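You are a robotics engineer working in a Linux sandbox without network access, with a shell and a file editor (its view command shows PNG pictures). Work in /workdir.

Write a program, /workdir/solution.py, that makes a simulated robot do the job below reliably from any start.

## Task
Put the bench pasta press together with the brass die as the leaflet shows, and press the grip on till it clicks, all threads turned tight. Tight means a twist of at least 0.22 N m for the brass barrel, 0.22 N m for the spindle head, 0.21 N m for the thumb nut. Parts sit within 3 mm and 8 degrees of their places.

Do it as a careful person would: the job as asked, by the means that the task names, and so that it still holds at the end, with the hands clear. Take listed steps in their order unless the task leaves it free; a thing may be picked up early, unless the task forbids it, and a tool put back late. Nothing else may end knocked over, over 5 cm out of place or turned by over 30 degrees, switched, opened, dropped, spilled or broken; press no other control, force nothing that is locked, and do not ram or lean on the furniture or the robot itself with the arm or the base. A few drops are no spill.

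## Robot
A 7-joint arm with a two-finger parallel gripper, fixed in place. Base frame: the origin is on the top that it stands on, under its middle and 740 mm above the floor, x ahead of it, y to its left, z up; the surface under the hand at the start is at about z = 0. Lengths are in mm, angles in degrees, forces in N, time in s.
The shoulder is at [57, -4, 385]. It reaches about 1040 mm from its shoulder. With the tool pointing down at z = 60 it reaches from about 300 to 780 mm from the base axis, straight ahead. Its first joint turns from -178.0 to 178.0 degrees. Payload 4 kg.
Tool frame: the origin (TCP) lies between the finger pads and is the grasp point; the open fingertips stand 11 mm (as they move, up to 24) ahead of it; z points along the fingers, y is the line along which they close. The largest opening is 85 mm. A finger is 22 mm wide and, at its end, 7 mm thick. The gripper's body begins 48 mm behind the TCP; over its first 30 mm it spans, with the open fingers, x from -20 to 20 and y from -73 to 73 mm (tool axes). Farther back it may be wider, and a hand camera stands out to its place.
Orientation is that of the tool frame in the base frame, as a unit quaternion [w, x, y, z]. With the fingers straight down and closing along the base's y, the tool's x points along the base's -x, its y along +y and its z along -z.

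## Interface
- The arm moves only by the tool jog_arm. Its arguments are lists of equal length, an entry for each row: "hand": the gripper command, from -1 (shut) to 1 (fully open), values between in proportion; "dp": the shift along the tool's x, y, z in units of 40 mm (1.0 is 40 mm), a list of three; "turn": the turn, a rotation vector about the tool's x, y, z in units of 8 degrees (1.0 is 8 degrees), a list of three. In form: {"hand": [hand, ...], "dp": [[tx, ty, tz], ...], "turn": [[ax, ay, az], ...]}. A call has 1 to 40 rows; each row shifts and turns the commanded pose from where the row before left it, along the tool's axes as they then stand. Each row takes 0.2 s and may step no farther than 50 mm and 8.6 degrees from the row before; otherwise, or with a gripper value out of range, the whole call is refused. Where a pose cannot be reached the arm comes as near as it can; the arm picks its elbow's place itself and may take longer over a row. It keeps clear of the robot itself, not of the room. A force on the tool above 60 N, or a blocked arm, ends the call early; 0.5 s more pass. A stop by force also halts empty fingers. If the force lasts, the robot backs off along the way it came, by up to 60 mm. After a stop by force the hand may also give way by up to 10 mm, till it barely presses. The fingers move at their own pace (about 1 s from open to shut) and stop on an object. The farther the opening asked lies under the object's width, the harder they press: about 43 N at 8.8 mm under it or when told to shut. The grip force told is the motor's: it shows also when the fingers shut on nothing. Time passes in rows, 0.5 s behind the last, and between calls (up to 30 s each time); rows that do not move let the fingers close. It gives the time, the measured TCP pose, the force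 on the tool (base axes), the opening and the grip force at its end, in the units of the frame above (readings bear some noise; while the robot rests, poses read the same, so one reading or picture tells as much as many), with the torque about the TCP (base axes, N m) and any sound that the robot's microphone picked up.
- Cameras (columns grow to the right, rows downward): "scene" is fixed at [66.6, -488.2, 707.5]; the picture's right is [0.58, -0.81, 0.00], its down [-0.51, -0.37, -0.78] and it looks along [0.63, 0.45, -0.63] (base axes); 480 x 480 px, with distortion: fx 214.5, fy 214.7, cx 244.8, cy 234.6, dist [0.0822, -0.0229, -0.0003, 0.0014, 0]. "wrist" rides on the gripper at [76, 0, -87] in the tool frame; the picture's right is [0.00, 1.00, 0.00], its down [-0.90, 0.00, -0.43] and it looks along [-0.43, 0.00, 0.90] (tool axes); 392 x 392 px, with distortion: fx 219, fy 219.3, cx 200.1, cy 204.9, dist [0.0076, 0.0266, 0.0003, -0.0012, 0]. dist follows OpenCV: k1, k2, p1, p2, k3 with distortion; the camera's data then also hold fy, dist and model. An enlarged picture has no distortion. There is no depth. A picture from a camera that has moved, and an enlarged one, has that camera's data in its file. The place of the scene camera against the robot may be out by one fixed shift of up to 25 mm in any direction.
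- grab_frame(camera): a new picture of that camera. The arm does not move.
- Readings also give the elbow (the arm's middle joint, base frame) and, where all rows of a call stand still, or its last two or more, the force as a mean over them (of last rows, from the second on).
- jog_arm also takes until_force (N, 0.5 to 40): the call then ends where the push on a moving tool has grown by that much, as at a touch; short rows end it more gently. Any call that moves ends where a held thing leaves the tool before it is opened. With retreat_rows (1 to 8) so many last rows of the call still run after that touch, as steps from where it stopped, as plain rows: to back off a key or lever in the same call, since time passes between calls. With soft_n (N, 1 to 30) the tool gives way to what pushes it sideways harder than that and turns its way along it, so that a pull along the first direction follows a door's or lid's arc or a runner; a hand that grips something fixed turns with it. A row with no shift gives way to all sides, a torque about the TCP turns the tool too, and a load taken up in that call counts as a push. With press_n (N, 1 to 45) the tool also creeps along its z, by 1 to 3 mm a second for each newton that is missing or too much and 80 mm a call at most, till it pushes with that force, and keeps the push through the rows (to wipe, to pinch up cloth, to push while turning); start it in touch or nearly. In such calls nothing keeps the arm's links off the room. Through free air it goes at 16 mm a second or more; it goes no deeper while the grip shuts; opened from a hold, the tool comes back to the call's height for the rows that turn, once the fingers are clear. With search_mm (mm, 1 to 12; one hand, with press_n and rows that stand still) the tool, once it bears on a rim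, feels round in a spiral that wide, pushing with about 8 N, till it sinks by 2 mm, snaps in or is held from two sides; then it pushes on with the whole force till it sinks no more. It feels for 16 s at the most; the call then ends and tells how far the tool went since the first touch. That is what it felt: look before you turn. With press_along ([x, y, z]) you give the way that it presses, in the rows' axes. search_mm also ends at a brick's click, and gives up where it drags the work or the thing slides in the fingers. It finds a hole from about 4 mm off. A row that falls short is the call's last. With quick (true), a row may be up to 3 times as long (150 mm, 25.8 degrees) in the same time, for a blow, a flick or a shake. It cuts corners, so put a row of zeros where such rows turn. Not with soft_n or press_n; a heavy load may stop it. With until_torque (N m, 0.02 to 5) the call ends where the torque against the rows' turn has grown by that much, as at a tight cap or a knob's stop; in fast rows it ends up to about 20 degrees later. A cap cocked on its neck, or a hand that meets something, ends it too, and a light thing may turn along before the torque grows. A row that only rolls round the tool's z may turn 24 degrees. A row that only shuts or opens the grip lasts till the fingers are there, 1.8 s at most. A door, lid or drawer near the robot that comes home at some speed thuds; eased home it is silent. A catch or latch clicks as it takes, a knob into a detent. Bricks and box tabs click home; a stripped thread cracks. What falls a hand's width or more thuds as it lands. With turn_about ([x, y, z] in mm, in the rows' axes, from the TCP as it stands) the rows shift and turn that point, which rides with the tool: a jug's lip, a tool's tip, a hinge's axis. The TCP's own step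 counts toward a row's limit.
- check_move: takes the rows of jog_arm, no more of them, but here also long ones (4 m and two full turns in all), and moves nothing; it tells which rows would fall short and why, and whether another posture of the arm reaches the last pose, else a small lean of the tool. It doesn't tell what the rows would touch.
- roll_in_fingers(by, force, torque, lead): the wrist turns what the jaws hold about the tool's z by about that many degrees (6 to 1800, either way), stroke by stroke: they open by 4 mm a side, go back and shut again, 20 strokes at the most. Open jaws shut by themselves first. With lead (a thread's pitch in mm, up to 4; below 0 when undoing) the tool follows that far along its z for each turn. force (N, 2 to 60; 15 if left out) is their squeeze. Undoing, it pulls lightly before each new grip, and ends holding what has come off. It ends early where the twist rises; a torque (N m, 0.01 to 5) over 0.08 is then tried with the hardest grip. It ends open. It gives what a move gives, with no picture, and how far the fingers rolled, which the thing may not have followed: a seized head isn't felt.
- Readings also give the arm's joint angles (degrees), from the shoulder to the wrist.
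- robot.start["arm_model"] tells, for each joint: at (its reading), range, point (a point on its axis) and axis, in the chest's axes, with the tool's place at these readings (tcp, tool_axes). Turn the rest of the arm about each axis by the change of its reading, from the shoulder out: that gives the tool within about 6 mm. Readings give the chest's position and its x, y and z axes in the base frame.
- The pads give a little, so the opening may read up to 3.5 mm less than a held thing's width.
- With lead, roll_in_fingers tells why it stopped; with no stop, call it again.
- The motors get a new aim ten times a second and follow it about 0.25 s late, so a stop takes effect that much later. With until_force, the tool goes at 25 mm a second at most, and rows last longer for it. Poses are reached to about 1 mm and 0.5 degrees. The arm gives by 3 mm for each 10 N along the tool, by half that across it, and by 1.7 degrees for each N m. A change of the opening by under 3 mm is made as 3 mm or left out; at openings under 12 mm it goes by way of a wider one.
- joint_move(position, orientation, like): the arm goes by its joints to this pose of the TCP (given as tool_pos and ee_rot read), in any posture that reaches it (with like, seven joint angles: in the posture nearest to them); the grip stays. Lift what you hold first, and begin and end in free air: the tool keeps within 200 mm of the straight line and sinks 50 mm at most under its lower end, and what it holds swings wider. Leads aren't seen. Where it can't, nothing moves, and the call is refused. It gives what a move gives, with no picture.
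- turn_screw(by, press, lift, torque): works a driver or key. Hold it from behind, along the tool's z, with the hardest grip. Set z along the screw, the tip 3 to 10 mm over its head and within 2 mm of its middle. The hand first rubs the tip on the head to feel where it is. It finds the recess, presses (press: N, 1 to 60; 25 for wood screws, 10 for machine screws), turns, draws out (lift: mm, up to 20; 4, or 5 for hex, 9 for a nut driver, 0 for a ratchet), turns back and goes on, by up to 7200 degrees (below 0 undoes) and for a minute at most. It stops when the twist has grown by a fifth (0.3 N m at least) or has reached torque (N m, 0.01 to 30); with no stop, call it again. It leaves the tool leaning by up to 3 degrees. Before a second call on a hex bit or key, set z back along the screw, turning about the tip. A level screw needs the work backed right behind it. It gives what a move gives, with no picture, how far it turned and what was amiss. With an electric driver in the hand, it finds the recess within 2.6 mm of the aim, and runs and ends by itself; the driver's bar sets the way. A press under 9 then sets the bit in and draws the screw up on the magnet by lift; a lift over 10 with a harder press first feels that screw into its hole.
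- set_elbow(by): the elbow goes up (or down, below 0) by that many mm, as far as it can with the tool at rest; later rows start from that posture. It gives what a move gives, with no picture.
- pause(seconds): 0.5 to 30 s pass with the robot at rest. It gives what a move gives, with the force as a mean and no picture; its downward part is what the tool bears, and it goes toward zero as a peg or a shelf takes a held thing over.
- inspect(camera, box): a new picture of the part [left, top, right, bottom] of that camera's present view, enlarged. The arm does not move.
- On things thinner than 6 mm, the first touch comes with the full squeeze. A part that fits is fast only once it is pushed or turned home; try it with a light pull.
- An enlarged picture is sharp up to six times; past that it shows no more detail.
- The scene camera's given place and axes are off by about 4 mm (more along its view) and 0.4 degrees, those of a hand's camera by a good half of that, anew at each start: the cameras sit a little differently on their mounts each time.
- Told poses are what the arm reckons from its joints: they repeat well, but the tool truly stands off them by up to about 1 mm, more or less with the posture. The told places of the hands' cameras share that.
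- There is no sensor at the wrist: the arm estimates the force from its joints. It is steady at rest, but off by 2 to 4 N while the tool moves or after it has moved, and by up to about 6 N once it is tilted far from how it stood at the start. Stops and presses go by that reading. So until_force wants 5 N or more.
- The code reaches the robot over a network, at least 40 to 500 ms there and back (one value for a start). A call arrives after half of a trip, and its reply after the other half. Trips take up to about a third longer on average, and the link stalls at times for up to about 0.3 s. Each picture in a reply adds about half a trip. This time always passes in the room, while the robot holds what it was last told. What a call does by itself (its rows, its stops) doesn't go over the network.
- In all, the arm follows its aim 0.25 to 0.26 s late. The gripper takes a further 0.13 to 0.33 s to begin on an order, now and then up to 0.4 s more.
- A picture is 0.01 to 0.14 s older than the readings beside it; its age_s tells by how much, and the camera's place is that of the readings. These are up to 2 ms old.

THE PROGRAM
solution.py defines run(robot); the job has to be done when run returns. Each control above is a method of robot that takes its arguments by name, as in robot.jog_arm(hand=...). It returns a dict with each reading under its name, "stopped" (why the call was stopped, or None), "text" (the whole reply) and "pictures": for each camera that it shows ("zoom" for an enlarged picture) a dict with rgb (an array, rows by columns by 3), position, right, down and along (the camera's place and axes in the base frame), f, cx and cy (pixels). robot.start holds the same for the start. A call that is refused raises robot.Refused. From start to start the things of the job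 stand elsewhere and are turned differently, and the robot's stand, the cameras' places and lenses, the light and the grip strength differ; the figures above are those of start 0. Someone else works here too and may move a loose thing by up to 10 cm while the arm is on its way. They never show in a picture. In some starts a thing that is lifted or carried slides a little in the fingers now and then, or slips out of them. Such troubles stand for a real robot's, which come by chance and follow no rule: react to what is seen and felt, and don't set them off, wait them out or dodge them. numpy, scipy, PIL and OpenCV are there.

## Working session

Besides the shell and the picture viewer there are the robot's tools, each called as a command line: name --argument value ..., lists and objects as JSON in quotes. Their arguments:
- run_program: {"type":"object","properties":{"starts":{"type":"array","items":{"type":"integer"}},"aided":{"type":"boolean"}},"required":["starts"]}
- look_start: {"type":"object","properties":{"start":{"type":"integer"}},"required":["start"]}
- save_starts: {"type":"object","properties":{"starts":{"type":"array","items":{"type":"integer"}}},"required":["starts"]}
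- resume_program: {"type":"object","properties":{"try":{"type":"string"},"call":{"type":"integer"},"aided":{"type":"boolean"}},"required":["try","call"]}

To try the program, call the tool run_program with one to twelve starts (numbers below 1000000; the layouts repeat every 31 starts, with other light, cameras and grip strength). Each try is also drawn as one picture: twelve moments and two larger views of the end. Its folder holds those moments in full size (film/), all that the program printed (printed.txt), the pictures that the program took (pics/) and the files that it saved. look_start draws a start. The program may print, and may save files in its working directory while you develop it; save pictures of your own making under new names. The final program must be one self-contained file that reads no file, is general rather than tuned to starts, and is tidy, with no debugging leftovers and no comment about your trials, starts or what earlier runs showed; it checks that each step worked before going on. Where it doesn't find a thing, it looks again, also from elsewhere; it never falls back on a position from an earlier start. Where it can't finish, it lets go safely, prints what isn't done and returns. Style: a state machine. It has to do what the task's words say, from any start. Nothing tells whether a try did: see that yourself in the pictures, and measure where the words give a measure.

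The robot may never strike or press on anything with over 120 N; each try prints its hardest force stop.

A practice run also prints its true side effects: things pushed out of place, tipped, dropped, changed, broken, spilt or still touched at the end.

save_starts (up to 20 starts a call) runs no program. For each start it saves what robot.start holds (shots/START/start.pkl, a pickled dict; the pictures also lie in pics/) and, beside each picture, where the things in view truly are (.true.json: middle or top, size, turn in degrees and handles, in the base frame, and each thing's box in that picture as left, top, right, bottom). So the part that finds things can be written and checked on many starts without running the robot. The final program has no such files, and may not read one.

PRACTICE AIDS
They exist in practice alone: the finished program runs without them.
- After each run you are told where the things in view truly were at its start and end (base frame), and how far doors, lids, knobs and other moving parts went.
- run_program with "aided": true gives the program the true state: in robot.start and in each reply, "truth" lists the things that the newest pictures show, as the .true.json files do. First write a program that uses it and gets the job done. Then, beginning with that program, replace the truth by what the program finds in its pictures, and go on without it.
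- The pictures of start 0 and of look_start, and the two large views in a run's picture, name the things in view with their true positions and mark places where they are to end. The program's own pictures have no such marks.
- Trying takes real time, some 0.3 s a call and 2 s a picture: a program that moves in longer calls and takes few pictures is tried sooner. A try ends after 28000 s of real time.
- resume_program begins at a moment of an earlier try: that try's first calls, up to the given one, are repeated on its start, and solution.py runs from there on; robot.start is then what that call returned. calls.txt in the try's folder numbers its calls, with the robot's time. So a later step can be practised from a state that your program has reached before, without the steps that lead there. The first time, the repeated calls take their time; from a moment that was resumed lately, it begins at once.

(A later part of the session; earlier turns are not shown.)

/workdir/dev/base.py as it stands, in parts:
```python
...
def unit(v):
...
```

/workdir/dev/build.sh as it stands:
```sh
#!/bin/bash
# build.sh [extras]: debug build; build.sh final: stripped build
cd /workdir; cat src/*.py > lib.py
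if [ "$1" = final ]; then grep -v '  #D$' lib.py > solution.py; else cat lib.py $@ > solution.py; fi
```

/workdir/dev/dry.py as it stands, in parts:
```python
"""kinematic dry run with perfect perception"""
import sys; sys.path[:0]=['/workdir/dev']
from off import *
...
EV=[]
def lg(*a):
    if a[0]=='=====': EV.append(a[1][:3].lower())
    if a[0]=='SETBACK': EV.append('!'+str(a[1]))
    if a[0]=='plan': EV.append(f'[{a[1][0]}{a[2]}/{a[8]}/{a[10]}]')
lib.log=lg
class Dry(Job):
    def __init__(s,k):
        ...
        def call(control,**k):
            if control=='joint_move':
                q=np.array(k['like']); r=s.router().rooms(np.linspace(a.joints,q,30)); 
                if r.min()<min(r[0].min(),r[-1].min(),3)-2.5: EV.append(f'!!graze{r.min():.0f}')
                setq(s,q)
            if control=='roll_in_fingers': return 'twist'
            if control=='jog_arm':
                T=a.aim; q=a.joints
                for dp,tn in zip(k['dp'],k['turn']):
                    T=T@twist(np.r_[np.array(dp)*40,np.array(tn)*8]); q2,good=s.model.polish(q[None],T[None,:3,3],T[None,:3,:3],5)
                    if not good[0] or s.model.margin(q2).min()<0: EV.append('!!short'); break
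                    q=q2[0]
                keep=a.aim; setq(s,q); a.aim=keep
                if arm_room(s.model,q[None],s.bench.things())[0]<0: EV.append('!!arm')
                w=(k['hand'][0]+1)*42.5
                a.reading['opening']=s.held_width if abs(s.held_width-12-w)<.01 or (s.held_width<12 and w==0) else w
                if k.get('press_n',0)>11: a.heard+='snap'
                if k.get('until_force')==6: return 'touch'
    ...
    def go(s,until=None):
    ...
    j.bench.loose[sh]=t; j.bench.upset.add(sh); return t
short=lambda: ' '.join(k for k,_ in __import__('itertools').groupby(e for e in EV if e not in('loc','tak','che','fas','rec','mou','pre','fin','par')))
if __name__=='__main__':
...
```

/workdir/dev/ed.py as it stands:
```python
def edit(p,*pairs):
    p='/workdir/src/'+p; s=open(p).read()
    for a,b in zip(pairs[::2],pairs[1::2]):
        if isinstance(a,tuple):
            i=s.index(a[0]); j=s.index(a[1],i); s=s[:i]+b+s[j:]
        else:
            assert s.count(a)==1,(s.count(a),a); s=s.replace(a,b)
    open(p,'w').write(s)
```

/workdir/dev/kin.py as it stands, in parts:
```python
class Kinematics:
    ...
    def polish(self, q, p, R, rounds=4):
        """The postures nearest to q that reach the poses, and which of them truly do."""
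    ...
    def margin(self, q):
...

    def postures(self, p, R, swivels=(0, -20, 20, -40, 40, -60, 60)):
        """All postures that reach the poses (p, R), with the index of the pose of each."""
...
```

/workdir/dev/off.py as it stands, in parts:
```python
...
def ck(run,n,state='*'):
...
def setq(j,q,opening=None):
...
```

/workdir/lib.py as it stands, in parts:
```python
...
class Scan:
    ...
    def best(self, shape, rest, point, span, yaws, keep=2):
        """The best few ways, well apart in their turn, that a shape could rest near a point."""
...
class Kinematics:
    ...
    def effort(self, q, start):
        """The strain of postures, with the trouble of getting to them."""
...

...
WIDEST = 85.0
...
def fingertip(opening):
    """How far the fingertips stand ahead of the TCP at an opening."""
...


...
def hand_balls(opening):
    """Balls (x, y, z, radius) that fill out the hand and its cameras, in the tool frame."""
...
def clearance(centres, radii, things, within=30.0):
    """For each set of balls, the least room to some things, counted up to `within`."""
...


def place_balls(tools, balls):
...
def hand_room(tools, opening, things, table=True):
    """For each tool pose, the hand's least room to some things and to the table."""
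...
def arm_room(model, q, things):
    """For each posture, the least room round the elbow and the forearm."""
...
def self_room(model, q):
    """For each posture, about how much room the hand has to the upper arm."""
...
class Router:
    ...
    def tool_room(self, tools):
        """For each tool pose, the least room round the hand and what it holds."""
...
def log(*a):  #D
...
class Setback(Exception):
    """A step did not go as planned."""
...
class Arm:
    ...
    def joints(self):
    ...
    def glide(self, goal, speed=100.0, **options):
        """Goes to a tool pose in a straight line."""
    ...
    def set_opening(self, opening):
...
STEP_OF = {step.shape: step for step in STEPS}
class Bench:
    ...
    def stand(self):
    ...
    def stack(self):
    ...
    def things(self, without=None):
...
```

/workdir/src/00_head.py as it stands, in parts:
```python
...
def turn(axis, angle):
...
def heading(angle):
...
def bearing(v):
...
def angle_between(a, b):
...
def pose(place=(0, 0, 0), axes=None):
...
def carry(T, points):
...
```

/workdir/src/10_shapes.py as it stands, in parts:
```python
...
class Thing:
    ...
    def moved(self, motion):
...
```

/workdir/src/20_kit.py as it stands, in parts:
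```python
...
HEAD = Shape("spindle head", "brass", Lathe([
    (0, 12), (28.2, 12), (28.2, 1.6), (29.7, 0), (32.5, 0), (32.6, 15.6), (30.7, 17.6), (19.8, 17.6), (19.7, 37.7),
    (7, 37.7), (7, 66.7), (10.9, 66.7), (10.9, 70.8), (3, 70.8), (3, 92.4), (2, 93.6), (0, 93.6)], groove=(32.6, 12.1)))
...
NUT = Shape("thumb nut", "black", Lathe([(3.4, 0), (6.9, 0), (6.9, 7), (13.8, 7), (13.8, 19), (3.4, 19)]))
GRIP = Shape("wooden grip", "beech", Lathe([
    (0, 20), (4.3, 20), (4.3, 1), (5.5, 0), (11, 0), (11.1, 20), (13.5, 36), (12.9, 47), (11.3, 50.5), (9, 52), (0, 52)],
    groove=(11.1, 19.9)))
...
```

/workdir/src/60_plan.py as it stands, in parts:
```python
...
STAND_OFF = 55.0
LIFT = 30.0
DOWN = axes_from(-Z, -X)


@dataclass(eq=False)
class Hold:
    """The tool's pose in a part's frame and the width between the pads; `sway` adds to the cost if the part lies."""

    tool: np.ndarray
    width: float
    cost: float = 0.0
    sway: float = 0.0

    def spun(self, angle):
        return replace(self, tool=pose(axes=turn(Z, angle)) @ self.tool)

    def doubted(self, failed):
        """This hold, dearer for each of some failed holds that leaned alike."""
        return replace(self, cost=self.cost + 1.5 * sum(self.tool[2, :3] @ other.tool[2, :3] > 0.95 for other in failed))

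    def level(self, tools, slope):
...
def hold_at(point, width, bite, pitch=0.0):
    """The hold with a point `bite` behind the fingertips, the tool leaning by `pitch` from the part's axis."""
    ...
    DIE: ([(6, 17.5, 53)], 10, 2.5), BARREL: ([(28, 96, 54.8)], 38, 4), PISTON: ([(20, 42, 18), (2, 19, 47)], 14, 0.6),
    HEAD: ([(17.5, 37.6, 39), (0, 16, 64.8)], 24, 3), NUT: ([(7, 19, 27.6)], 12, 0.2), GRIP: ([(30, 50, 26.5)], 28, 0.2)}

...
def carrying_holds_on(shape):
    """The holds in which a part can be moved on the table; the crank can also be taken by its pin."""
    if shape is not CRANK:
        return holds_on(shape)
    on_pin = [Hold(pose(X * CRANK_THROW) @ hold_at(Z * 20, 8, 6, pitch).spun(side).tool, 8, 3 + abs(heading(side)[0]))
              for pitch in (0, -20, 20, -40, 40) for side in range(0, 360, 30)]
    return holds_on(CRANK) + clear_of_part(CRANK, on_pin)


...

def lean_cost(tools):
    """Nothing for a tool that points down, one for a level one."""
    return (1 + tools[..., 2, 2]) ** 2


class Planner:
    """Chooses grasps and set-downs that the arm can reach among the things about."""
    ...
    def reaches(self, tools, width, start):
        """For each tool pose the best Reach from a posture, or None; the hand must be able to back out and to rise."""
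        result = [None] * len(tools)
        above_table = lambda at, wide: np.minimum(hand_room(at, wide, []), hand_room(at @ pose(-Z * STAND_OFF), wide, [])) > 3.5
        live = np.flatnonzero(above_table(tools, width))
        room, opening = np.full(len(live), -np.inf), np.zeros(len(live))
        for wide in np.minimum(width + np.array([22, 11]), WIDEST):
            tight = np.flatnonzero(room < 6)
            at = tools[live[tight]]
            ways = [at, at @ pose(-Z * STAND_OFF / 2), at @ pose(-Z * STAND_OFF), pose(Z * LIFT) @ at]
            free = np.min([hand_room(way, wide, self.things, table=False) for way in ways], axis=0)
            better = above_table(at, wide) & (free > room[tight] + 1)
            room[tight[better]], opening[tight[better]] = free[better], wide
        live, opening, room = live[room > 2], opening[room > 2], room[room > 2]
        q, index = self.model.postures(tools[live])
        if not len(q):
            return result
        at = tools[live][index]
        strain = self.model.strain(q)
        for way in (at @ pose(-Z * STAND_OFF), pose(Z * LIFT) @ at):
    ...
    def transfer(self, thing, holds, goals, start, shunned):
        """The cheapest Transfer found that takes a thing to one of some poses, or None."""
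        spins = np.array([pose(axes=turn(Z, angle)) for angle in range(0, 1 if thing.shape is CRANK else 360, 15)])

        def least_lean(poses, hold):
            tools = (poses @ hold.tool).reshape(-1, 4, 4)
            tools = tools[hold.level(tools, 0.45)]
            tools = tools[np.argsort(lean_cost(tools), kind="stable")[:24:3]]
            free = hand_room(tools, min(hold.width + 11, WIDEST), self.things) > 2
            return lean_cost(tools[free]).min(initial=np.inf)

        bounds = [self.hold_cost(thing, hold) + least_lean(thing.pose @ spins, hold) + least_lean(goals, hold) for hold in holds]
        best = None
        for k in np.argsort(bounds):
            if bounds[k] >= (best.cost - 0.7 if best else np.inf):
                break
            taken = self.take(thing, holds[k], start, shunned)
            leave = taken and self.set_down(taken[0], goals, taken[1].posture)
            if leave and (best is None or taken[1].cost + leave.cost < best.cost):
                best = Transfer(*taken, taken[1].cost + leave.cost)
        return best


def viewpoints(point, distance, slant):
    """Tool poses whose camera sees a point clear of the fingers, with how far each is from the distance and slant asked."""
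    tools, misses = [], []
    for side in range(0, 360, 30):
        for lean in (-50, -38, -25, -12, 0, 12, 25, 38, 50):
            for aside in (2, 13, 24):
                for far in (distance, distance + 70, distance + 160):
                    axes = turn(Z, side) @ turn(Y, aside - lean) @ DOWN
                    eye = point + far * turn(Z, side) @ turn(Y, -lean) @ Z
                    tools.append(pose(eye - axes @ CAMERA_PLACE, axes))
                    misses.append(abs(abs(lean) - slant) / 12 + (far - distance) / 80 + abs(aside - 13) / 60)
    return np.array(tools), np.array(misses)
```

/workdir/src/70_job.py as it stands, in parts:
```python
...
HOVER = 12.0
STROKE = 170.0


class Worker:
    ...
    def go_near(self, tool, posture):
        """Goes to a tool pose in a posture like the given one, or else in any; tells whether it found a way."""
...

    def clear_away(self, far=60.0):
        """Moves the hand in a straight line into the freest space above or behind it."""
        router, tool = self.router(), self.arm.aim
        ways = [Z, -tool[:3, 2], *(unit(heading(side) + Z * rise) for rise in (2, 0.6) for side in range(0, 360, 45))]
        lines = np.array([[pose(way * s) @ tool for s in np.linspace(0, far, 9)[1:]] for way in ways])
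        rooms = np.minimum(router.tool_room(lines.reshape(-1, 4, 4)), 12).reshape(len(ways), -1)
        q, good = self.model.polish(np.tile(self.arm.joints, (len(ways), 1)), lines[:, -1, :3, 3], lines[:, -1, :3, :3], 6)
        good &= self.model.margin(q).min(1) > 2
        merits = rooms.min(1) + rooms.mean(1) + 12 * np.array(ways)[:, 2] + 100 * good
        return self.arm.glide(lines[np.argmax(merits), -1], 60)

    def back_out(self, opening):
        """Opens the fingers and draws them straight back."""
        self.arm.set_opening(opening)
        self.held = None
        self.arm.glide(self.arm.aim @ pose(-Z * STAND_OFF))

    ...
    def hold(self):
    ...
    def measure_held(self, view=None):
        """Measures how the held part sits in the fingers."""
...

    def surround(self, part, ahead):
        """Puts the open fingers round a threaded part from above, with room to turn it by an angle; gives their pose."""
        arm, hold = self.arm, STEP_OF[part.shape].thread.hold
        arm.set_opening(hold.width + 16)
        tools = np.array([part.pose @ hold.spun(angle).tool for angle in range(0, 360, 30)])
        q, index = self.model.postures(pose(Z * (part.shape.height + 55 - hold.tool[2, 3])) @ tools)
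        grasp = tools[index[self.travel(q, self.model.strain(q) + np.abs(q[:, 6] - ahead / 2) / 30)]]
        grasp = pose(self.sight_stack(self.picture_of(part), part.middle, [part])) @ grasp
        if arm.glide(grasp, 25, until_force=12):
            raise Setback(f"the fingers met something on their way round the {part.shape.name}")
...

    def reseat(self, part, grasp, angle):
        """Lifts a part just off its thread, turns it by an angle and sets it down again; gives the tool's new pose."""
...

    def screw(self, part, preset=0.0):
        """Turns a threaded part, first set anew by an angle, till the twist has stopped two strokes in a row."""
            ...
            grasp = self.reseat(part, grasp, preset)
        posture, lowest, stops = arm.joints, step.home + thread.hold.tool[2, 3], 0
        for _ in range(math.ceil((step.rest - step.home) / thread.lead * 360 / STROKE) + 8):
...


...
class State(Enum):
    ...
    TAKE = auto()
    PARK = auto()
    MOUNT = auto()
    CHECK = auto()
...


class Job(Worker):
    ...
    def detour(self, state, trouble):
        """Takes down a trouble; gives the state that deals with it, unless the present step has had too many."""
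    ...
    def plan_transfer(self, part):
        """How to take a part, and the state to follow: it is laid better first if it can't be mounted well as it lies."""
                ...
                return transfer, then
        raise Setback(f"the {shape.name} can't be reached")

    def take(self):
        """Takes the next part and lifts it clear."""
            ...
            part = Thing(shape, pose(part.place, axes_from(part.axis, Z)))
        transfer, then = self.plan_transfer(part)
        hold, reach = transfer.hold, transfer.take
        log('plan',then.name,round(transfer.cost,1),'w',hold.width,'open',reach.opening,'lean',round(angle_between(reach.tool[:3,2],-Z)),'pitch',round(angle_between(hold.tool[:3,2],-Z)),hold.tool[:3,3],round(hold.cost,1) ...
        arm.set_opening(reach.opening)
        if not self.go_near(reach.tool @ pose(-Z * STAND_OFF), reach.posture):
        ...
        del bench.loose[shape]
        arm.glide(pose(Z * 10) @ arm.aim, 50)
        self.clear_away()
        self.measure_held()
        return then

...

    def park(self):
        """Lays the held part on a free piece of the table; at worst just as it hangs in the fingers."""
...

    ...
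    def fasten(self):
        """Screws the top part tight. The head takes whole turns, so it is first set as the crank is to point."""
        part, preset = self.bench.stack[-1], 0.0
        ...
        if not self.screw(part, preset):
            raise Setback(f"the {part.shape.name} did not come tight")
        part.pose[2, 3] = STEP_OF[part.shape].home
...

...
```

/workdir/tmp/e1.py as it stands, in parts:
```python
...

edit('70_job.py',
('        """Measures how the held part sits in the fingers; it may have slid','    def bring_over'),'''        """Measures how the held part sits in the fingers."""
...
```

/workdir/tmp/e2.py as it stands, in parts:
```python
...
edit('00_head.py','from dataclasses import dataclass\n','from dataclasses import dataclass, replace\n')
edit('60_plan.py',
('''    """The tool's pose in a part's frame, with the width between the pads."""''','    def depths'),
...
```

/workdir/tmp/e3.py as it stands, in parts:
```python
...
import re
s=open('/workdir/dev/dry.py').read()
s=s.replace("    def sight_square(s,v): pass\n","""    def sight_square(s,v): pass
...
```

```bash
cd /workdir; cat > tmp/e5.py <<'EOF'
import sys; sys.path.insert(0,'/workdir/dev')
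from ed import edit
edit('60_plan.py',
'HEAD: ([(17.5, 37.6, 39), (0, 16, 64.8)], 24, 3), NUT: ([(7, 19, 27.6)], 12, 0.2), GRIP:','HEAD: ([(17.5, 37.6, 39), (0, 16, 64.8), (38, 66.5, 14)], 24, 4), NUT: ([(7, 19, 27.6)], 12, 0.2),\n    GRIP:',
'''hold_at(Z * 20, 8, 6, pitch).spun(side).tool, 8, 3 + abs(heading(side)[0]))
              for pitch in (0, -20, 20, -40, 40) for side''','''hold_at(Z * 22, 8, bite, pitch).spun(side).tool, 8, 3 + abs(heading(side)[0]))
              for pitch, bite in ((0, 8), (-20, 5), (20, 5), (-40, 2), (40, 2)) for side''',
'''the hand must be able to back out and to rise."""''','''the hand must be free to back out, the arm also to rise."""''',
('''            ways = [at, at @ pose(-Z * STAND_OFF / 2)''','''            better = '''),'''            free = np.min([hand_room(at @ pose(-Z * STAND_OFF * share), wide, self.things, table=False)
                           for share in (0, 0.3, 0.6, 1)], axis=0)
''',
'''def viewpoints(''','''    def push(self, thing, start):
        """The best Push with the shut fingers that moves a thing towards open room and easy reach, or None."""
        skin, options = carry(thing.pose, thing.shape.corners), []
        axes = np.array([turn(Z, side) @ turn(Y, lean) @ turn(Z, roll) @ DOWN
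                         for lean in (0, 20, 40, 55, 68) for side in range(0, 360 if lean else 90, 30) for roll in (0, 90, 180, 270)])
        balls = hand_balls(0)
        tools = np.array([pose(-R[:, 2] * fingertip(0), R) for R in axes])
        tools[:, 2, 3] += 4 - (place_balls(tools, balls)[..., 2] - balls[:, 3])[:, balls[:, 3] < 6.5].min(1)
        for way in map(heading, range(0, 360, 20)):
            rooms = clearance(skin + np.linspace(0, PUSH, 5)[:, None, None] * way, 0.0, self.things, 70.0)
            gain = (rooms[-1] - rooms[0]) / 20 + (unhandiness(thing.middle) - unhandiness(thing.middle + PUSH * way)) / 30
            if rooms.min() < min(rooms[0], 3) - 1 or gain < 0.1:
                continue
            behind = pose(thing.middle * [1, 1, 0] + way * (((skin - thing.middle) @ way).min() - 16)) @ tools
            shift = way * (PUSH + 10)
            for motion in (pose(), pose(-Z * STAND_OFF / 2), pose(-Z * STAND_OFF)):
                behind = behind[hand_room(behind @ motion, 0, [thing, *self.things]) > 2.5]
            for share in (0.3, 0.6, 1):
                behind = behind[hand_room(pose(shift * share) @ behind, 0, self.things) > 2.5]
            q, index = self.model.postures(behind)
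            if len(q):
                end, good = self.model.polish(q, behind[index, :3, 3] + shift, behind[index, :3, :3])
                good &= (self.model.margin(end).min(1) > 4) & (self_room(self.model, q) > 30)
                good &= np.minimum(arm_room(self.model, q, self.things), arm_room(self.model, end, self.things)) > 15
                costs = self.model.effort(q, start) + lean_cost(behind[index]) - gain
                options += [Push(behind[index[k]], q[k], shift, costs[k]) for k in np.flatnonzero(good)]
        return min(options, key=lambda push: push.cost, default=None)


def viewpoints(''',
'LIFT = 30.0\n','LIFT = 30.0\nPUSH = 55.0\n',
'def lean_cost(','''@dataclass
class Push:
    """Where the shut fingers go behind a thing, and the shift with which they push it along."""

    tool: np.ndarray
    posture: np.ndarray
    shift: np.ndarray
    cost: float


def unhandiness(points):
    """How far points on the table lie outside the band that the arm reaches best."""
    return np.maximum(np.abs(np.hypot(points[..., 0], points[..., 1]) - 520) - 120, 0)


def lean_cost(''')
s=open('/workdir/src/60_plan.py').read()
s=s.replace("        return best\n\n\n    def push","        return best\n\n    def push")
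open('/workdir/src/60_plan.py','w').write(s)

edit('70_job.py',
('    def clear_away(','    def back_out'),'''    def clear_away(self, far=60.0, **options):
        """Moves the hand, with what it holds, in a straight line into the freest space above or behind it."""
        router, tool = self.router(), self.arm.aim
        ways = [Z, -tool[:3, 2], *(unit(heading(side) + Z * rise) for rise in (2, 0.6, 0.15) for side in range(0, 360, 30))]
        lines = np.array([[pose(way * s) @ tool for s in np.linspace(0, far, 9)[1:]] for way in ways])
        rooms = np.minimum(router.tool_room(lines.reshape(-1, 4, 4)), 12).reshape(len(ways), -1)
        q, good = self.model.polish(np.tile(self.arm.joints, (len(ways), 1)), lines[:, -1, :3, 3], lines[:, -1, :3, :3], 6)
        good &= (self.model.margin(q).min(1) > 2) & (arm_room(self.model, q, router.things) > 5)
        merits = rooms.min(1) + rooms.mean(1) + 12 * np.array(ways)[:, 2] + 8 * np.minimum(rooms.min(1) + 2, 0) + 100 * good
        return self.arm.glide(lines[np.argmax(merits), -1], 60, **options)

''',
'''        arm.glide(pose(Z * 10) @ arm.aim, 50)
        self.clear_away()
        self.measure_held()''','''        if self.clear_away(70, until_force=18):
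            raise Setback(f"the {shape.name} did not come away")
        self.measure_held()''',
'''        raise Setback(f"the {shape.name} can't be reached")

    def take''','''        return None, State.NUDGE

    def take''',
'''        transfer, then = self.plan_transfer(part)
''','''        transfer, then = self.plan_transfer(part)
        if transfer is None:
            return then
''',
'    PARK = auto()\n','    NUDGE = auto()\n    PARK = auto()\n',
'''    def park(self):''','''    def nudge(self):
        """Pushes a part that can't be taken where it lies a little way into the open."""
        arm, bench, shape = self.arm, self.bench, self.step.shape
        part = bench.loose[shape]
        push = Planner(self.model, bench.things(shape)).push(part, arm.joints)
        log('push',push and (round(push.cost,1),push.shift,round(angle_between(push.tool[:3,2],-Z))))  #D
        arm.set_opening(0)
        if not (push and self.go_near(push.tool @ pose(-Z * STAND_OFF), push.posture)):
            raise Setback(f"the {shape.name} can't be reached")
        if not arm.glide(push.tool, 25, until_force=8):
            arm.glide(pose(push.shift) @ push.tool, 18, until_force=12)
        bench.loose[shape] = part.moved(pose((arm.tool - push.tool)[:3, 3] * [0.8, 0.8, 0]))
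        bench.upset.add(shape)
        self.clear_away()
        arm.set_opening(WIDEST)
        return self.detour(State.LOCATE, f"the {shape.name} can't be reached")

    def park(self):''',
('    def surround(','        arm, hold = self.arm, STEP_OF[part.shape].thread.hold\n        arm.set_opening(hold.width + 16)'),'''    def surround(self, part, wrist):
        """Puts the open fingers round a threaded part from above, with the last joint near an angle; gives their pose."""
''',
'np.abs(q[:, 6] - ahead / 2) / 30','np.abs(q[:, 6] - wrist) / 30',
('    def reseat(','        posture, lowest, stops'),'''    def screw(self, part, back=0.0):
        """Turns a threaded part, first back by an angle, then on till the twist has stopped two strokes in a row."""
        arm, step = self.arm, STEP_OF[part.shape]
        thread = step.thread
        grasp = self.surround(part, STROKE / 2 - back)
        if back > 3:
            grasp = grasp @ pose(axes=turn(Z, -back))
            arm.set_opening(thread.hold.width - 12)
            arm.glide(grasp)
            arm.set_opening(thread.hold.width + 16)
''',
('''        """Screws the top part tight.''','''            raise Setback(f"the {part.shape.name} did not come tight")'''),'''        """Screws the top part tight. The head ends at a set angle from where it starts, which decides how the crank points."""
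        part, back = self.bench.stack[-1], 0.0
        if part.shape is HEAD and not self.detours_in_screwing:
            back = (bearing(self.bench.stand.pose[:3, 0]) - bearing(part.pose[:3, 0]) + HEAD_OVERRUN + 3) % 90 - 3
            log('preset',back)  #D
        self.checked = False
        if not self.screw(part, back):
'''.replace(' and not self.detours_in_screwing',''),
'STROKE = 170.0\n','STROKE = 170.0\nHEAD_OVERRUN = 15.5\n')
s=open('/workdir/dev/dry.py').read()
s=s.replace("    if a[0]=='plan'","    if a[0]=='push': EV.append(f'<{a[1] and (a[1][0],a[1][2])}>')\n    if a[0]=='plan'").replace("'fin','par')","'fin','par','nud')").replace("if control=='jog_arm':","if control=='jog_arm':\n                if s.held and k.get('until_force')==18:\n                    r=min(s.router().rooms(s.model.polish(a.joints[None],(a.aim@pose(np.array(k['dp'][0])*40*n))[None,:3,3],a.aim[None,:3,:3])[0])[0,1:1+len(s.bench.things())].min() for n in range(1,len(k['dp'])+1))\n                    if r<-2.5: EV.append(f'!!lift{r:.0f}')")
open('/workdir/dev/dry.py','w').write(s)
EOF
python tmp/e5.py; dev/build.sh; cat > tmp/u2.py <<'EOF'
import sys; sys.path[:0]=['/workdir/dev']
from dry import *
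for run,n in (('033_start45',185),('033_start53',151),('033_start52',271),('033_start55',105)):
    o=ck(run,n,'TAKE'); j=Dry(int(run[9:])%31); j.bench=o.bench; j.secured=o.secured; setq(j,o.arm.joints); t=time.time()
    ok=j.go(j.step.shape); builtins.print(run,ok,short(),round(time.time()-t))
EOF
python tmp/u2.py
```

```text
033_start45 True <(np.float64(-1.4), 40)> [M7.1/18/100] 11
033_start53 True [M3.3/61/50] 4
033_start52 True [P3.8/20/20] >0 [M2.0/0/0] 4
033_start55 True <(np.float64(0.2), 20)> [M7.5/31/70] 7
```

```bash
cd /workdir; export OMP_NUM_THREADS=1 OPENBLAS_NUM_THREADS=1; (timeout 3000 python dev/dry.py drop 7 2 > tmp/a0.txt 2>&1 &) ; cat > dev/stats.py <<'EOF'
import sys,glob,re,collections,numpy as np
D=collections.defaultdict(list)
for f in sorted(glob.glob(sys.argv[1]+'/log.txt')):
    st=f.split('start')[1].split('/')[0]
    for l in open(f):
        m=re.match(r'(held|stack|check|confirm|refine|spot|cal|rest|crank) (\d+) ([a-z\' ]+) score ([\d.]+) len (\d+)',l)
        if m and float(m[4])>0: D[m[1],m[3]].append((float(m[4]),f'{st}:{m[2]}',int(m[5])))
        if l.startswith('depth'): D['depth'+' after'*('after' in l),''].append((round(float(l.split()[-1]),1),st,0))
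        if l.startswith('REFUSED'): D['refused',''].append((0,st,0))
for k in sorted(D):
    v=sorted(D[k],reverse=k[0].startswith('depth')); print(*k,len(v),'med',np.median([x[0] for x in v]).round(2),'|',*[f'{a}@{b}'+(f'/{c}' if k[0]=='stack' else '') for a,b,c in v[:5 if k[0][0]!='d' else 12]])
EOF
python dev/stats.py 'data/b033/*'
```

```text
cal stand 12 med 0.68 | 0.58@46:12 0.61@51:12 0.62@43:12 0.64@44:12 0.66@50:12
check brass barrel 22 med 0.83 | 0.73@51:125 0.73@51:83 0.77@43:89 0.77@44:90 0.78@43:127
check brass die 15 med 0.91 | 0.85@43:56 0.86@55:60 0.87@51:53 0.87@55:84 0.88@50:77
check crank arm 8 med 0.85 | 0.8@43:262 0.81@44:273 0.83@54:267 0.85@46:240 0.85@50:369
check piston 11 med 0.63 | 0.51@47:201 0.53@53:144 0.56@43:157 0.56@51:153 0.6@48:178
check spindle head 20 med 0.76 | 0.7@43:234 0.7@51:184 0.71@50:227 0.71@51:219 0.75@44:197
check thumb nut 16 med 0.89 | 0.79@46:313 0.8@43:292 0.8@46:267 0.81@47:372 0.85@54:295
check wooden grip 16 med 0.88 | 0.67@50:469 0.7@43:382 0.83@51:369 0.84@47:423 0.85@50:489
confirm brass barrel 14 med 0.8 | 0.74@51:67 0.76@43:69 0.78@52:68 0.79@44:72 0.79@46:66
confirm brass die 13 med 0.93 | 0.82@43:40 0.83@45:57 0.85@44:42 0.87@46:39 0.91@50:38
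confirm crank arm 12 med 0.87 | 0.73@48:268 0.84@43:245 0.85@54:249 0.86@44:257 0.86@52:257
confirm piston 11 med 0.89 | 0.76@43:140 0.77@50:174 0.78@46:131 0.81@54:138 0.83@45:158
confirm spindle head 10 med 0.74 | 0.69@43:170 0.69@47:213 0.69@51:166 0.71@50:205 0.72@44:179
confirm thumb nut 9 med 0.83 | 0.81@43:275 0.82@48:323 0.82@50:382 0.83@51:260 0.83@51:276
confirm wooden grip 8 med 0.94 | 0.84@48:409 0.88@50:449 0.91@51:351 0.92@44:391 0.95@43:363
crank crank arm 8 med 0.89 | 0.86@44:377 0.87@43:352 0.88@47:373 0.88@51:334 0.9@46:314
depth  67 med -0.2 | 6.2@43 3.6@54 2.1@51 1.6@48 1.3@47 1.2@46 1.0@47 1.0@45 0.8@55 0.7@50 0.7@46 0.6@54
depth after  2 med -1.3 | -1.1@43 -1.5@54
held brass barrel 36 med 0.77 | 0.57@51:76 0.64@51:79 0.64@53:76 0.66@46:77 0.67@54:80
held brass die 37 med 0.94 | 0.83@50:44 0.85@50:50 0.86@43:52 0.86@47:52 0.86@55:47
held crank arm 27 med 0.89 | 0.84@51:238 0.85@50:362 0.85@50:365 0.85@51:241 0.85@54:255
held piston 34 med 0.84 | 0.54@53:140 0.63@43:152 0.66@52:139 0.71@45:171 0.75@51:145
held spindle head 30 med 0.76 | 0.64@46:164 0.69@50:221 0.71@44:190 0.71@51:172 0.72@43:176
held thumb nut 24 med 0.82 | 0.68@43:288 0.74@51:289 0.75@50:396 0.76@46:260 0.77@43:285
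held wooden grip 24 med 0.88 | 0.77@50:455 0.81@48:419 0.83@51:357 0.84@50:462 0.85@43:369
refine brass barrel 56 med 0.72 | 0.65@55:159 0.65@55:161 0.67@55:167 0.67@55:169 0.68@55:175
refine brass die 26 med 0.87 | 0.66@46:34 0.66@46:36 0.76@44:34 0.76@44:36 0.81@50:33
refine crank arm 52 med 0.81 | 0.67@52:373 0.67@52:375 0.71@43:240 0.71@43:242 0.73@46:216
refine piston 22 med 0.79 | 0.57@44:136 0.57@44:140 0.65@45:153 0.65@45:155 0.66@46:125
refine spindle head 80 med 0.61 | 0.53@44:173 0.53@44:175 0.54@43:163 0.54@43:165 0.55@51:161
refine thumb nut 18 med 0.75 | 0.56@44:278 0.56@44:281 0.66@43:268 0.66@43:272 0.67@46:244
refine wooden grip 16 med 0.79 | 0.6@44:383 0.6@44:385 0.74@46:320 0.74@46:322 0.75@50:441
refused  37 med 0.0 | 0@44 0@45 0@45 0@45 0@45
spot blue die 11 med 0.75 | 0.59@43:32 0.64@43:133 0.65@47:102 0.73@43:59 0.73@45:81
spot brass barrel 35 med 0.75 | 0.7@55:125 0.7@55:133 0.7@55:141 0.71@55:109 0.71@55:197
spot brass die 13 med 0.66 | 0.57@47:32 0.58@55:31 0.62@52:31 0.64@46:30 0.65@43:30
spot crank arm 46 med 0.85 | 0.64@43:238 0.68@51:224 0.7@44:249 0.73@52:275 0.73@52:299
spot piston 16 med 0.76 | 0.69@43:132 0.7@51:129 0.71@45:79 0.72@50:94 0.72@54:128
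spot spindle head 42 med 0.63 | 0.53@44:170 0.58@43:161 0.58@51:157 0.59@45:207 0.59@45:225
spot thumb nut 23 med 0.87 | 0.72@51:252 0.79@51:225 0.82@44:250 0.82@47:304 0.83@51:159
spot wooden grip 12 med 0.86 | 0.72@50:168 0.75@54:160 0.83@43:356 0.83@53:59 0.85@50:440
stack brass barrel 23 med 0.87 | 0.8@53:137/426 0.81@45:168/438 0.81@51:145/276 0.81@52:136/449 0.81@54:148/605
stack brass die 12 med 0.74 | 0.3@46:77/65 0.32@45:99/60 0.35@54:80/75 0.54@51:76/74 0.71@48:99/636
stack crank arm 16 med 0.76 | 0.61@43:285/761 0.64@50:393/458 0.67@48:333/609 0.69@46:260/819 0.69@51:286/822
stack piston 9 med 0.89 | 0.68@48:204/133 0.8@47:224/409 0.84@54:181/102 0.87@51:177/278 0.89@43:181/174
stack spindle head 37 med 0.75 | 0.65@43:254/705 0.67@44:266/703 0.67@50:360/708 0.67@51:241/713 0.68@46:233/716
stack stand 13 med 0.72 | 0.61@44:52/669 0.63@46:49/648 0.66@43:49/557 0.66@45:67/598 0.7@51:46/771
stack thumb nut 16 med 0.86 | 0.76@43:394/170 0.77@46:357/170 0.78@51:381/171 0.8@46:270/169 0.81@43:295/170
stack wooden grip 8 med 0.86 | 0.73@43:385/182 0.82@44:412/181 0.83@51:372/182 0.85@47:405/182 0.87@46:348/182
```

```bash
cd /workdir; f(){ awk -v a=$2 -v b=$3 '{ if ($1==">>") n=$2; if (n>=a && n<=b) print }' data/b033/033_start$1/log.txt | sed "s/{'stopped': 'stopped in row [0-9]*: /STOP /; s/\[[-0-9]*, [-0-9]*, [-0-9]*, [-0-9]*, [-0-9]*, [-0-9]*, [-0-9]*\]//" | cut -c1-$4; }; echo 48; f 48 38 52 150 | grep -v '^spot [0-9]* \['; echo 55; f 55 72 98 150| grep -v 'None$\|joint_move'; echo 50; f 50 286 345 130 | grep -v 'None$\|^>>\|^spot [0-9]* [a-z]'
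```

```text
48
>> 38 joint_move {} 0 97.3 [322.7, 141.8, 76.5] [0.7, -0.3, -0.4] -0.21 75.2  {}
confirm 39 brass die score 0.96 len 383 [-0.   0.1 -0.2] [0.  0.2 0. ] 0.95
>> 40 jog_arm {} 1 99.0 [319.8, 136.4, 61.6] [-0.1, -1.6, -0.2] -0.18 75.2  {}
>> 41 jog_arm {'until_force': 10} 8 101.5 [312.9, 125.1, 25.2] [0.2, -0.4, -0.5] -0.15 75.2  {}
>> 42 jog_arm {} 3 103.6 [312.9, 125.1, 25.4] [0.2, -0.4, -0.8] -0.14 41.3  {}
>> 43 jog_arm {} 3 105.7 [312.9, 125.1, 25.4] [0.3, -0.4, -0.6] -0.16 75.2  {}
>> 44 jog_arm {} 3 107.2 [323.0, 141.3, 77.6] [-0.2, -1.0, -1.0] -0.29 75.2  {}
SETBACK the fingers did not get hold of the brass die
===== RECOVER 0 t 107.2 call 44
>> 45 pause {'seconds': 2} 0 110.1 [322.9, 141.3, 77.2] [-0.1, -1.2, -0.9] -0.28 75.2  {}
===== LOCATE 0 t 110.1 call 45
>> 46 joint_move {} 0 118.5 [359.5, 44.5, 181.7] [-0.1, -1.3, -0.9] -0.12 75.2  {}
spot 48 brass die score 0.86 len 421
spot 49 thumb nut score 0.0 len 0
rest? [([236.0, 166.0], 0.05, 298), ([241.0, 158.0], 0.12, 352), ([244.0, 177.0], 0.15, 277)]
>> 52 joint_move {} 0 130.4 [247.5, 189.0, 120.1] [0.1, -0.2, -1.3] -0.07 75.2  {}
refine 51 brass die score 0.87 len 836 [247.5 171.7   9. ] 0
refine 53 brass die score 0.87 len 836 [247.5 171.7   9. ] 0
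===== TAKE 0 t 130.4 call 53
plan MOUNT 1.9 w 53 open 75.0 lean 20 pitch 20 [ 0.8  0.8 25.5] 1.4 0.0
55
>> 73 jog_arm {} 1 149.2 [420.8, 85.8, 77.7] [0.0, 0.6, 1.9] -0.09 78.0  {}
>> 74 jog_arm {'until_force': 10} 8 151.7 [423.1, 96.1, 41.4] [0.0, 1.2, 0.9] -0.13 78.0  {}
>> 75 jog_arm {} 3 153.9 [423.4, 95.8, 41.7] [0.3, 1.3, 0.6] -0.17 54.0  {}
>> 76 jog_arm {} 1 155.0 [423.1, 96.7, 50.7] [-0.1, 0.6, -6.0] -0.03 54.0  {}
>> 77 jog_arm {} 5 157.0 [423.0, 96.3, 112.0] [-0.3, 1.5, -5.7] -0.21 54.0  {}
held 78 brass barrel score 0.87 len 731 ([0.87, 0.86, 0.86, 0.41, 0.86], 5) [0.8 0.5] [430.5 139.9 109.3]
===== MOUNT 1 t 157.0 call 78
SETBACK the arm was stopped on its way: the held thing left the tool; the commanded pose is now the measured one
===== RECOVER 1 t 159.9 call 79
>> 80 pause {'seconds': 2} 0 162.8 [445.0, 87.0, 187.1] [0.5, 1.7, -0.6] -0.15 42.8  {}
>> 81 jog_arm {} 3 164.9 [445.0, 87.0, 187.0] [0.5, 1.7, -0.7] -0.13 66.0  {}
===== CHECK 1 t 164.9 call 81
check 84 brass die score 0.87 len 406 [ 0.3  0.3 -0.3] 0.3 0.0
===== SURVEY 1 t 171.2 call 84
spot 87 [405.5 -89.7  15. ] ('spindle head', array([386.6, -67.6,  19.2]), 0.66, 300)
spot 88 [198.8  98.8  15. ] ('blue die', array([198.3,  99.2,   9. ]), 0.73, 142)
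spot 89 [230.2 179.4  15. ] ('piston', array([229.9, 180.7,  21. ]), 0.77, 208)
spot 90 [546.1 -56.2  15. ] ('crank arm', array([566.6, -37.5,  14. ]), 0.71, 201)
spot 91 [163.5 465.6  15. ] ('brass barrel', array([173.9, 468.8,  33. ]), 0.69, 284)
spot 92 [ 583.9 -298.5   15. ] ('thumb nut', array([ 582.9, -297.9,    9.5]), 0.88, 86)
spot 97 [ 561.9 -408.4   15. ] ('wooden grip', array([ 561.1, -403.8,   12.8]), 0.8, 121)
===== LOCATE 1 t 197.9 call 98
50
SETBACK the crank arm has left the fingers
===== RECOVER 4 t 747.9 call 288
===== CHECK 4 t 752.1 call 290
check 293 spindle head score 0.76 len 968 [ 0.1  0.1 -0.6] 0.4 0.0
stack 294 spindle head score 0.72 len 291 [-0.3  1.3 -0.1]
square [[86, 1], [86, 1], [86, 1], [86, 1], [21, 40], [15, 59], [87, 90], [87, 90], [86, 90]] stand 0.1
===== SURVEY 4 t 756.4 call 294
spot 297 [616.1 244.8  15. ] ('crank arm', array([618.5, 274.1,  14. ]), 0.8, 239)
spot 298 [498.5 156.9  15. ] ('wooden grip', array([494.1, 161. ,  12.8]), 0.83, 119)
spot 299 [485.5 237.3  15. ] ('thumb nut', array([486.7, 237.1,   9.5]), 0.91, 93)
spot 300 [140.5 157.5  15. ] ('blue die', array([118.9, 157.2,   9. ]), 0.74, 79)
===== LOCATE 4 t 781.1 call 304
spot 307 [619.5 247.9  15. ] ('crank arm', array([618.7, 273.7,  14. ]), 0.88, 256)
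spot 308 [486.  237.4  15. ] ('thumb nut', array([486.5, 236.8,   9.5]), 0.9, 85)
rest? [([638.0, 191.0], 0.11, 329), ([639.0, 206.0], 0.07, 329), ([635.0, 301.0], 0.16, 402)]
refine 310 crank arm score 0.85 len 1015 [618.9 273.6  14. ] 0
refine 312 crank arm score 0.85 len 1015 [618.9 273.6  14. ] 0
===== TAKE 4 t 789.7 call 312
plan MOUNT 1.4 w 24 open 46.0 lean 0 pitch 0 [18.   0.  26.9] 0.9 0.0
confirm 317 crank arm score 0.89 len 509 [ 0.4  0.6 -0.2] [0.4 0.7 0. ] 0.88
SETBACK the crank arm has left the fingers
===== RECOVER 4 t 809.3 call 322
===== CHECK 4 t 813.9 call 324
check 327 spindle head score 0.75 len 968 [ 0.1  0.  -0.6] 0.4 0.0
stack 328 spindle head score 0.73 len 289 [-0.2  1.2 -0. ]
square [[87, 0], [87, 1], [88, 1], [88, 1], [8, 49], [17, 58], [87, 90], [87, 90], [87, 90]] stand 0.1
===== SURVEY 4 t 818.0 call 328
spot 331 [617.9 243.1  15. ] ('crank arm', array([620.3, 275.4,  14. ]), 0.79, 228)
spot 332 [498.1 157.2  15. ] ('wooden grip', array([493.9, 161.4,  12.8]), 0.84, 121)
spot 333 [485.3 237.4  15. ] ('thumb nut', array([486.6, 237.5,   9.5]), 0.91, 92)
spot 334 [141.  158.6  15. ] ('blue die', array([118.9, 157.6,   9. ]), 0.73, 78)
===== LOCATE 4 t 842.5 call 338
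spot 341 [620.5 250.6  15. ] ('crank arm', array([620.8, 274.8,  14. ]), 0.87, 248)
spot 342 [485.1 237.1  15. ] ('thumb nut', array([486.6, 237. ,   9.5]), 0.84, 74)
rest? [([643.0, 208.0], 0.09, 351), ([636.0, 194.0], 0.16, 384), ([626.0, 179.0], 0.08, 381)]
refine 344 crank arm score 0.86 len 1018 [620.8 274.6  14. ] 0
refine 346 crank arm score 0.86 len 1018 [620.8 274.6  14. ] 0
===== TAKE 4 t 850.9 call 346
plan MOUNT 1.4 w 24 open 46.0 lean 0 pitch 0 [18.   0.  26.9] 0.9 0.0
```

```bash
cd /workdir; cat dev/dm.py | head -20; python - <<'EOF'
import sys; sys.path[:0]=['/workdir/dev']
import cv2,glob,numpy as np
fs=[('53',140),('43',152),('51',76),('55',103),('45',185),('53',151),('44',173),('50',469)]
ims=[cv2.resize(cv2.imread(sorted(glob.glob(f'/workdir/data/b033/033_start{s}/dbg/{n:03d}_*.jpg'))[0]),(330,330)) for s,n in fs]
cv2.imwrite('/workdir/tmp/m.png',np.vstack([np.hstack(ims[:4]),np.hstack(ims[4:])]))
EOF
```

```text
import sys,glob,cv2,numpy as np
# dm.py RUN COLS SIZE n1 n2 ... -> tmp/m.png
run=glob.glob(f'/workdir/runs/{sys.argv[1]}*')+glob.glob(f'/workdir/data/r{sys.argv[1]}*'); cols,size=int(sys.argv[2]),int(sys.argv[3]); ims=[]
for n in sys.argv[4:]:
    r=run[0]
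    if ':' in n: a,n=n.split(':'); r=glob.glob(f'/workdir/runs/{a}*')[0]
    k,_,tag=n.partition('_')
    f=sorted(glob.glob(f'{r}/dbg/{int(k):03d}_{tag}*.jpg')) or glob.glob(f'{r}/pics/{int(k):03d}_*.png')
    ims.append(cv2.resize(cv2.imread(f[0]),(size,size),interpolation=cv2.INTER_AREA))
while len(ims)%cols: ims.append(ims[0]*0)
cv2.imwrite('/workdir/tmp/m.png',np.vstack([np.hstack(ims[i:i+cols]) for i in range(0,len(ims),cols)]))
```

View /workdir/tmp/m.png

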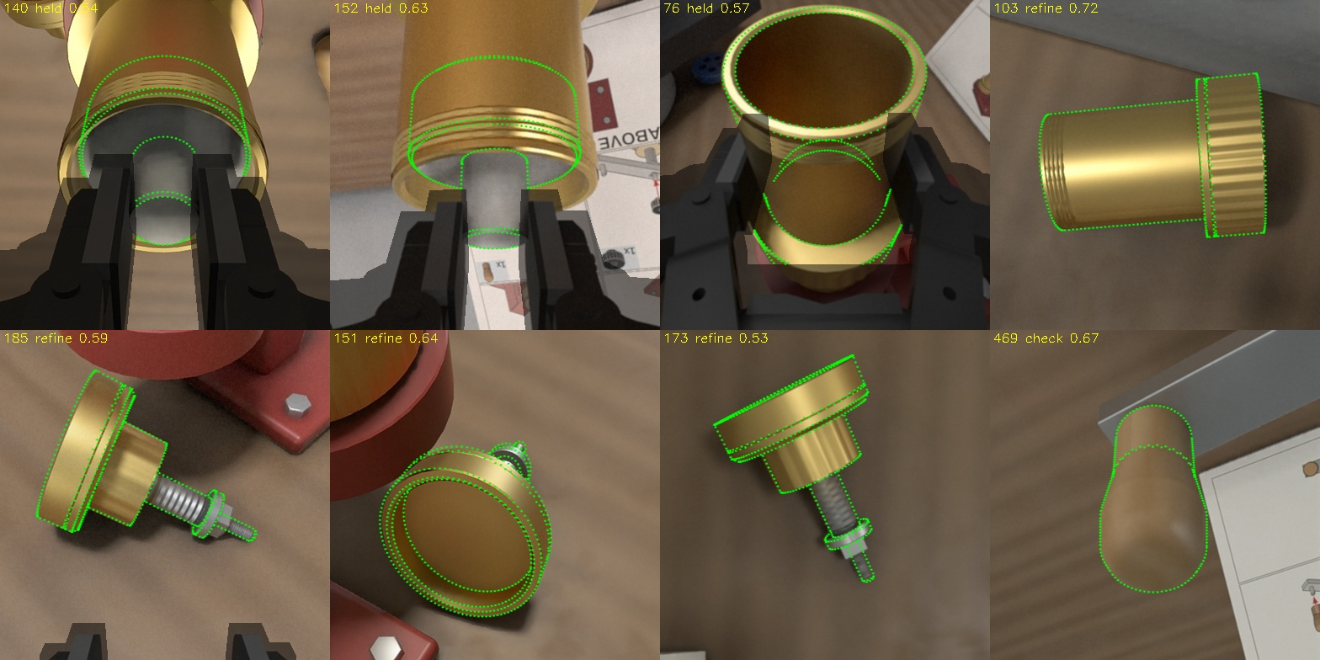

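```bash
cd /workdir; sleep 330; sed 's/np.float64//g' tmp/a0.txt | cut -c1-220
```

```text
brass die (0, 0) 26 [ 123. -171.] OK [M1.9/0/0] 3
brass die (0, 0) 10 [ 45. -94.] OK [M2.5/40/40] 3
brass die (180, 0) 18 [  74. -192.] OK [P2.4/40/140] >89 [M2.8/40/50] 7
brass die (180, 0) 5 [-72.  -2.] OK [P2.8/40/140] >89 [M3.0/61/30] 8
brass die (90, 0) 18 [  26. -228.] OK [M3.5/25/70] 3
brass die (90, 0) 18 [32. -0.] OK [P4.1/33/120] >89 [M2.8/40/50] 8
brass barrel (96.9, 0) 1 [ -46. -233.] OK [M2.3/58/40] 3
brass barrel (96.9, 0) 3 [108.   3.] OK [M1.8/27/70] 2
brass barrel (0, 0) 9 [  16. -307.] OK [M1.2/0/0] 2
brass barrel (0, 0) 4 [  9. -96.] OK [M0.9/0/0] 2
brass barrel (180, 0) 4 [-333.   -8.] OK [M3.8/80/100] 2
brass barrel (180, 0) 9 [-93.  87.] OK [M4.5/80/100] 2
piston (0, 0) 7 [-103.   49.] OK [M2.5/0/0] 5
piston (0, 0) 10 [-19. -34.] OK [M4.0/50/50] 6
piston (90, 0) 1 [-182.   61.] OK [M3.6/30/60] 5
piston (90, 0) 11 [-113.   43.] OK [M4.8/0/90] 3
piston (123, 0) 0 [-116.   61.] OK [P1.4/7/130] >90 [M3.2/50/40] 13
piston (123, 0) 3 [111.  27.] OK [P1.7/19/110] >89 [M4.0/18/80] 11
spindle head (111.1, 0) 15 [144.  -6.] OK [M3.0/34/80] 5
spindle head (111.1, 0) 9 [ 84. -17.] OK [M3.4/18/100] 3
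spindle head (0, 0) 1 [136. -11.] OK [M1.1/30/30] 3
spindle head (0, 0) 8 [  11. -118.] OK [M1.1/30/30] 3
crank arm (0, 0) 7 [58. 46.] OK [P3.9/20/20] >0 [M1.7/0/0] 4
crank arm (0, 0) 20 [-61. -72.] OK [P4.9/40/40] >0 [M1.8/0/0] 4
crank arm (0, 90) 3 [ 304. -128.] OK [P3.4/40/90] >29 [M1.4/0/0] 6
crank arm (0, 90) 3 [ 71. -24.] OK [P2.8/40/90] >50 [M1.4/0/0] 6
crank arm (0, -90) 2 [ 186. -109.] OK [M3.7/20/90] 2
crank arm (0, -90) 4 [ 51. -56.] OK [P3.8/50/40] >0 [M1.9/0/0] 4
crank arm (-10, 180) 26 [ 269. -127.] OK [P2.7/20/150] >65 [M1.7/0/0] 9
crank arm (-10, 180) 19 [-17. -80.] OK [P3.5/50/120] >50 [M1.9/0/0] 8
thumb nut (0, 0) 5 [ 46. -25.] OK [M2.1/30/30] 3
thumb nut (0, 0) 5 [-71. -48.] OK [M2.2/30/30] 4
thumb nut (180, 0) 2 [204.  51.] OK [P2.8/50/130] >89 [M2.7/30/60] 12
thumb nut (180, 0) 26 [3. 7.] OK [P3.4/60/120] >90 [M2.4/60/30] 11
thumb nut (90, 0) 0 [246. -44.] OK [M2.4/40/50] 3
thumb nut (90, 0) 15 [ 89. -54.] OK [M2.0/50/40] 3
thumb nut (45, 0) 20 [216.  58.] OK [M1.9/35/10] 2
thumb nut (45, 0) 8 [33.  4.] OK [M5.6/65/110] 3
wooden grip (86, 0) 26 [142.  39.] OK [M2.8/4/90] 3
wooden grip (86, 0) 3 [ 33. -79.] OK [M2.8/22/70] 4
wooden grip (0, 0) 4 [252.  18.] OK [M1.1/0/0] 2
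wooden grip (0, 0) 3 [108. -27.] OK [M1.5/20/20] 3
wooden grip (180, 0) 9 [357.  -9.] OK [M5.1/70/110] 3
wooden grip (180, 0) 5 [ 12. -39.] OK [M4.9/70/110] 2
```

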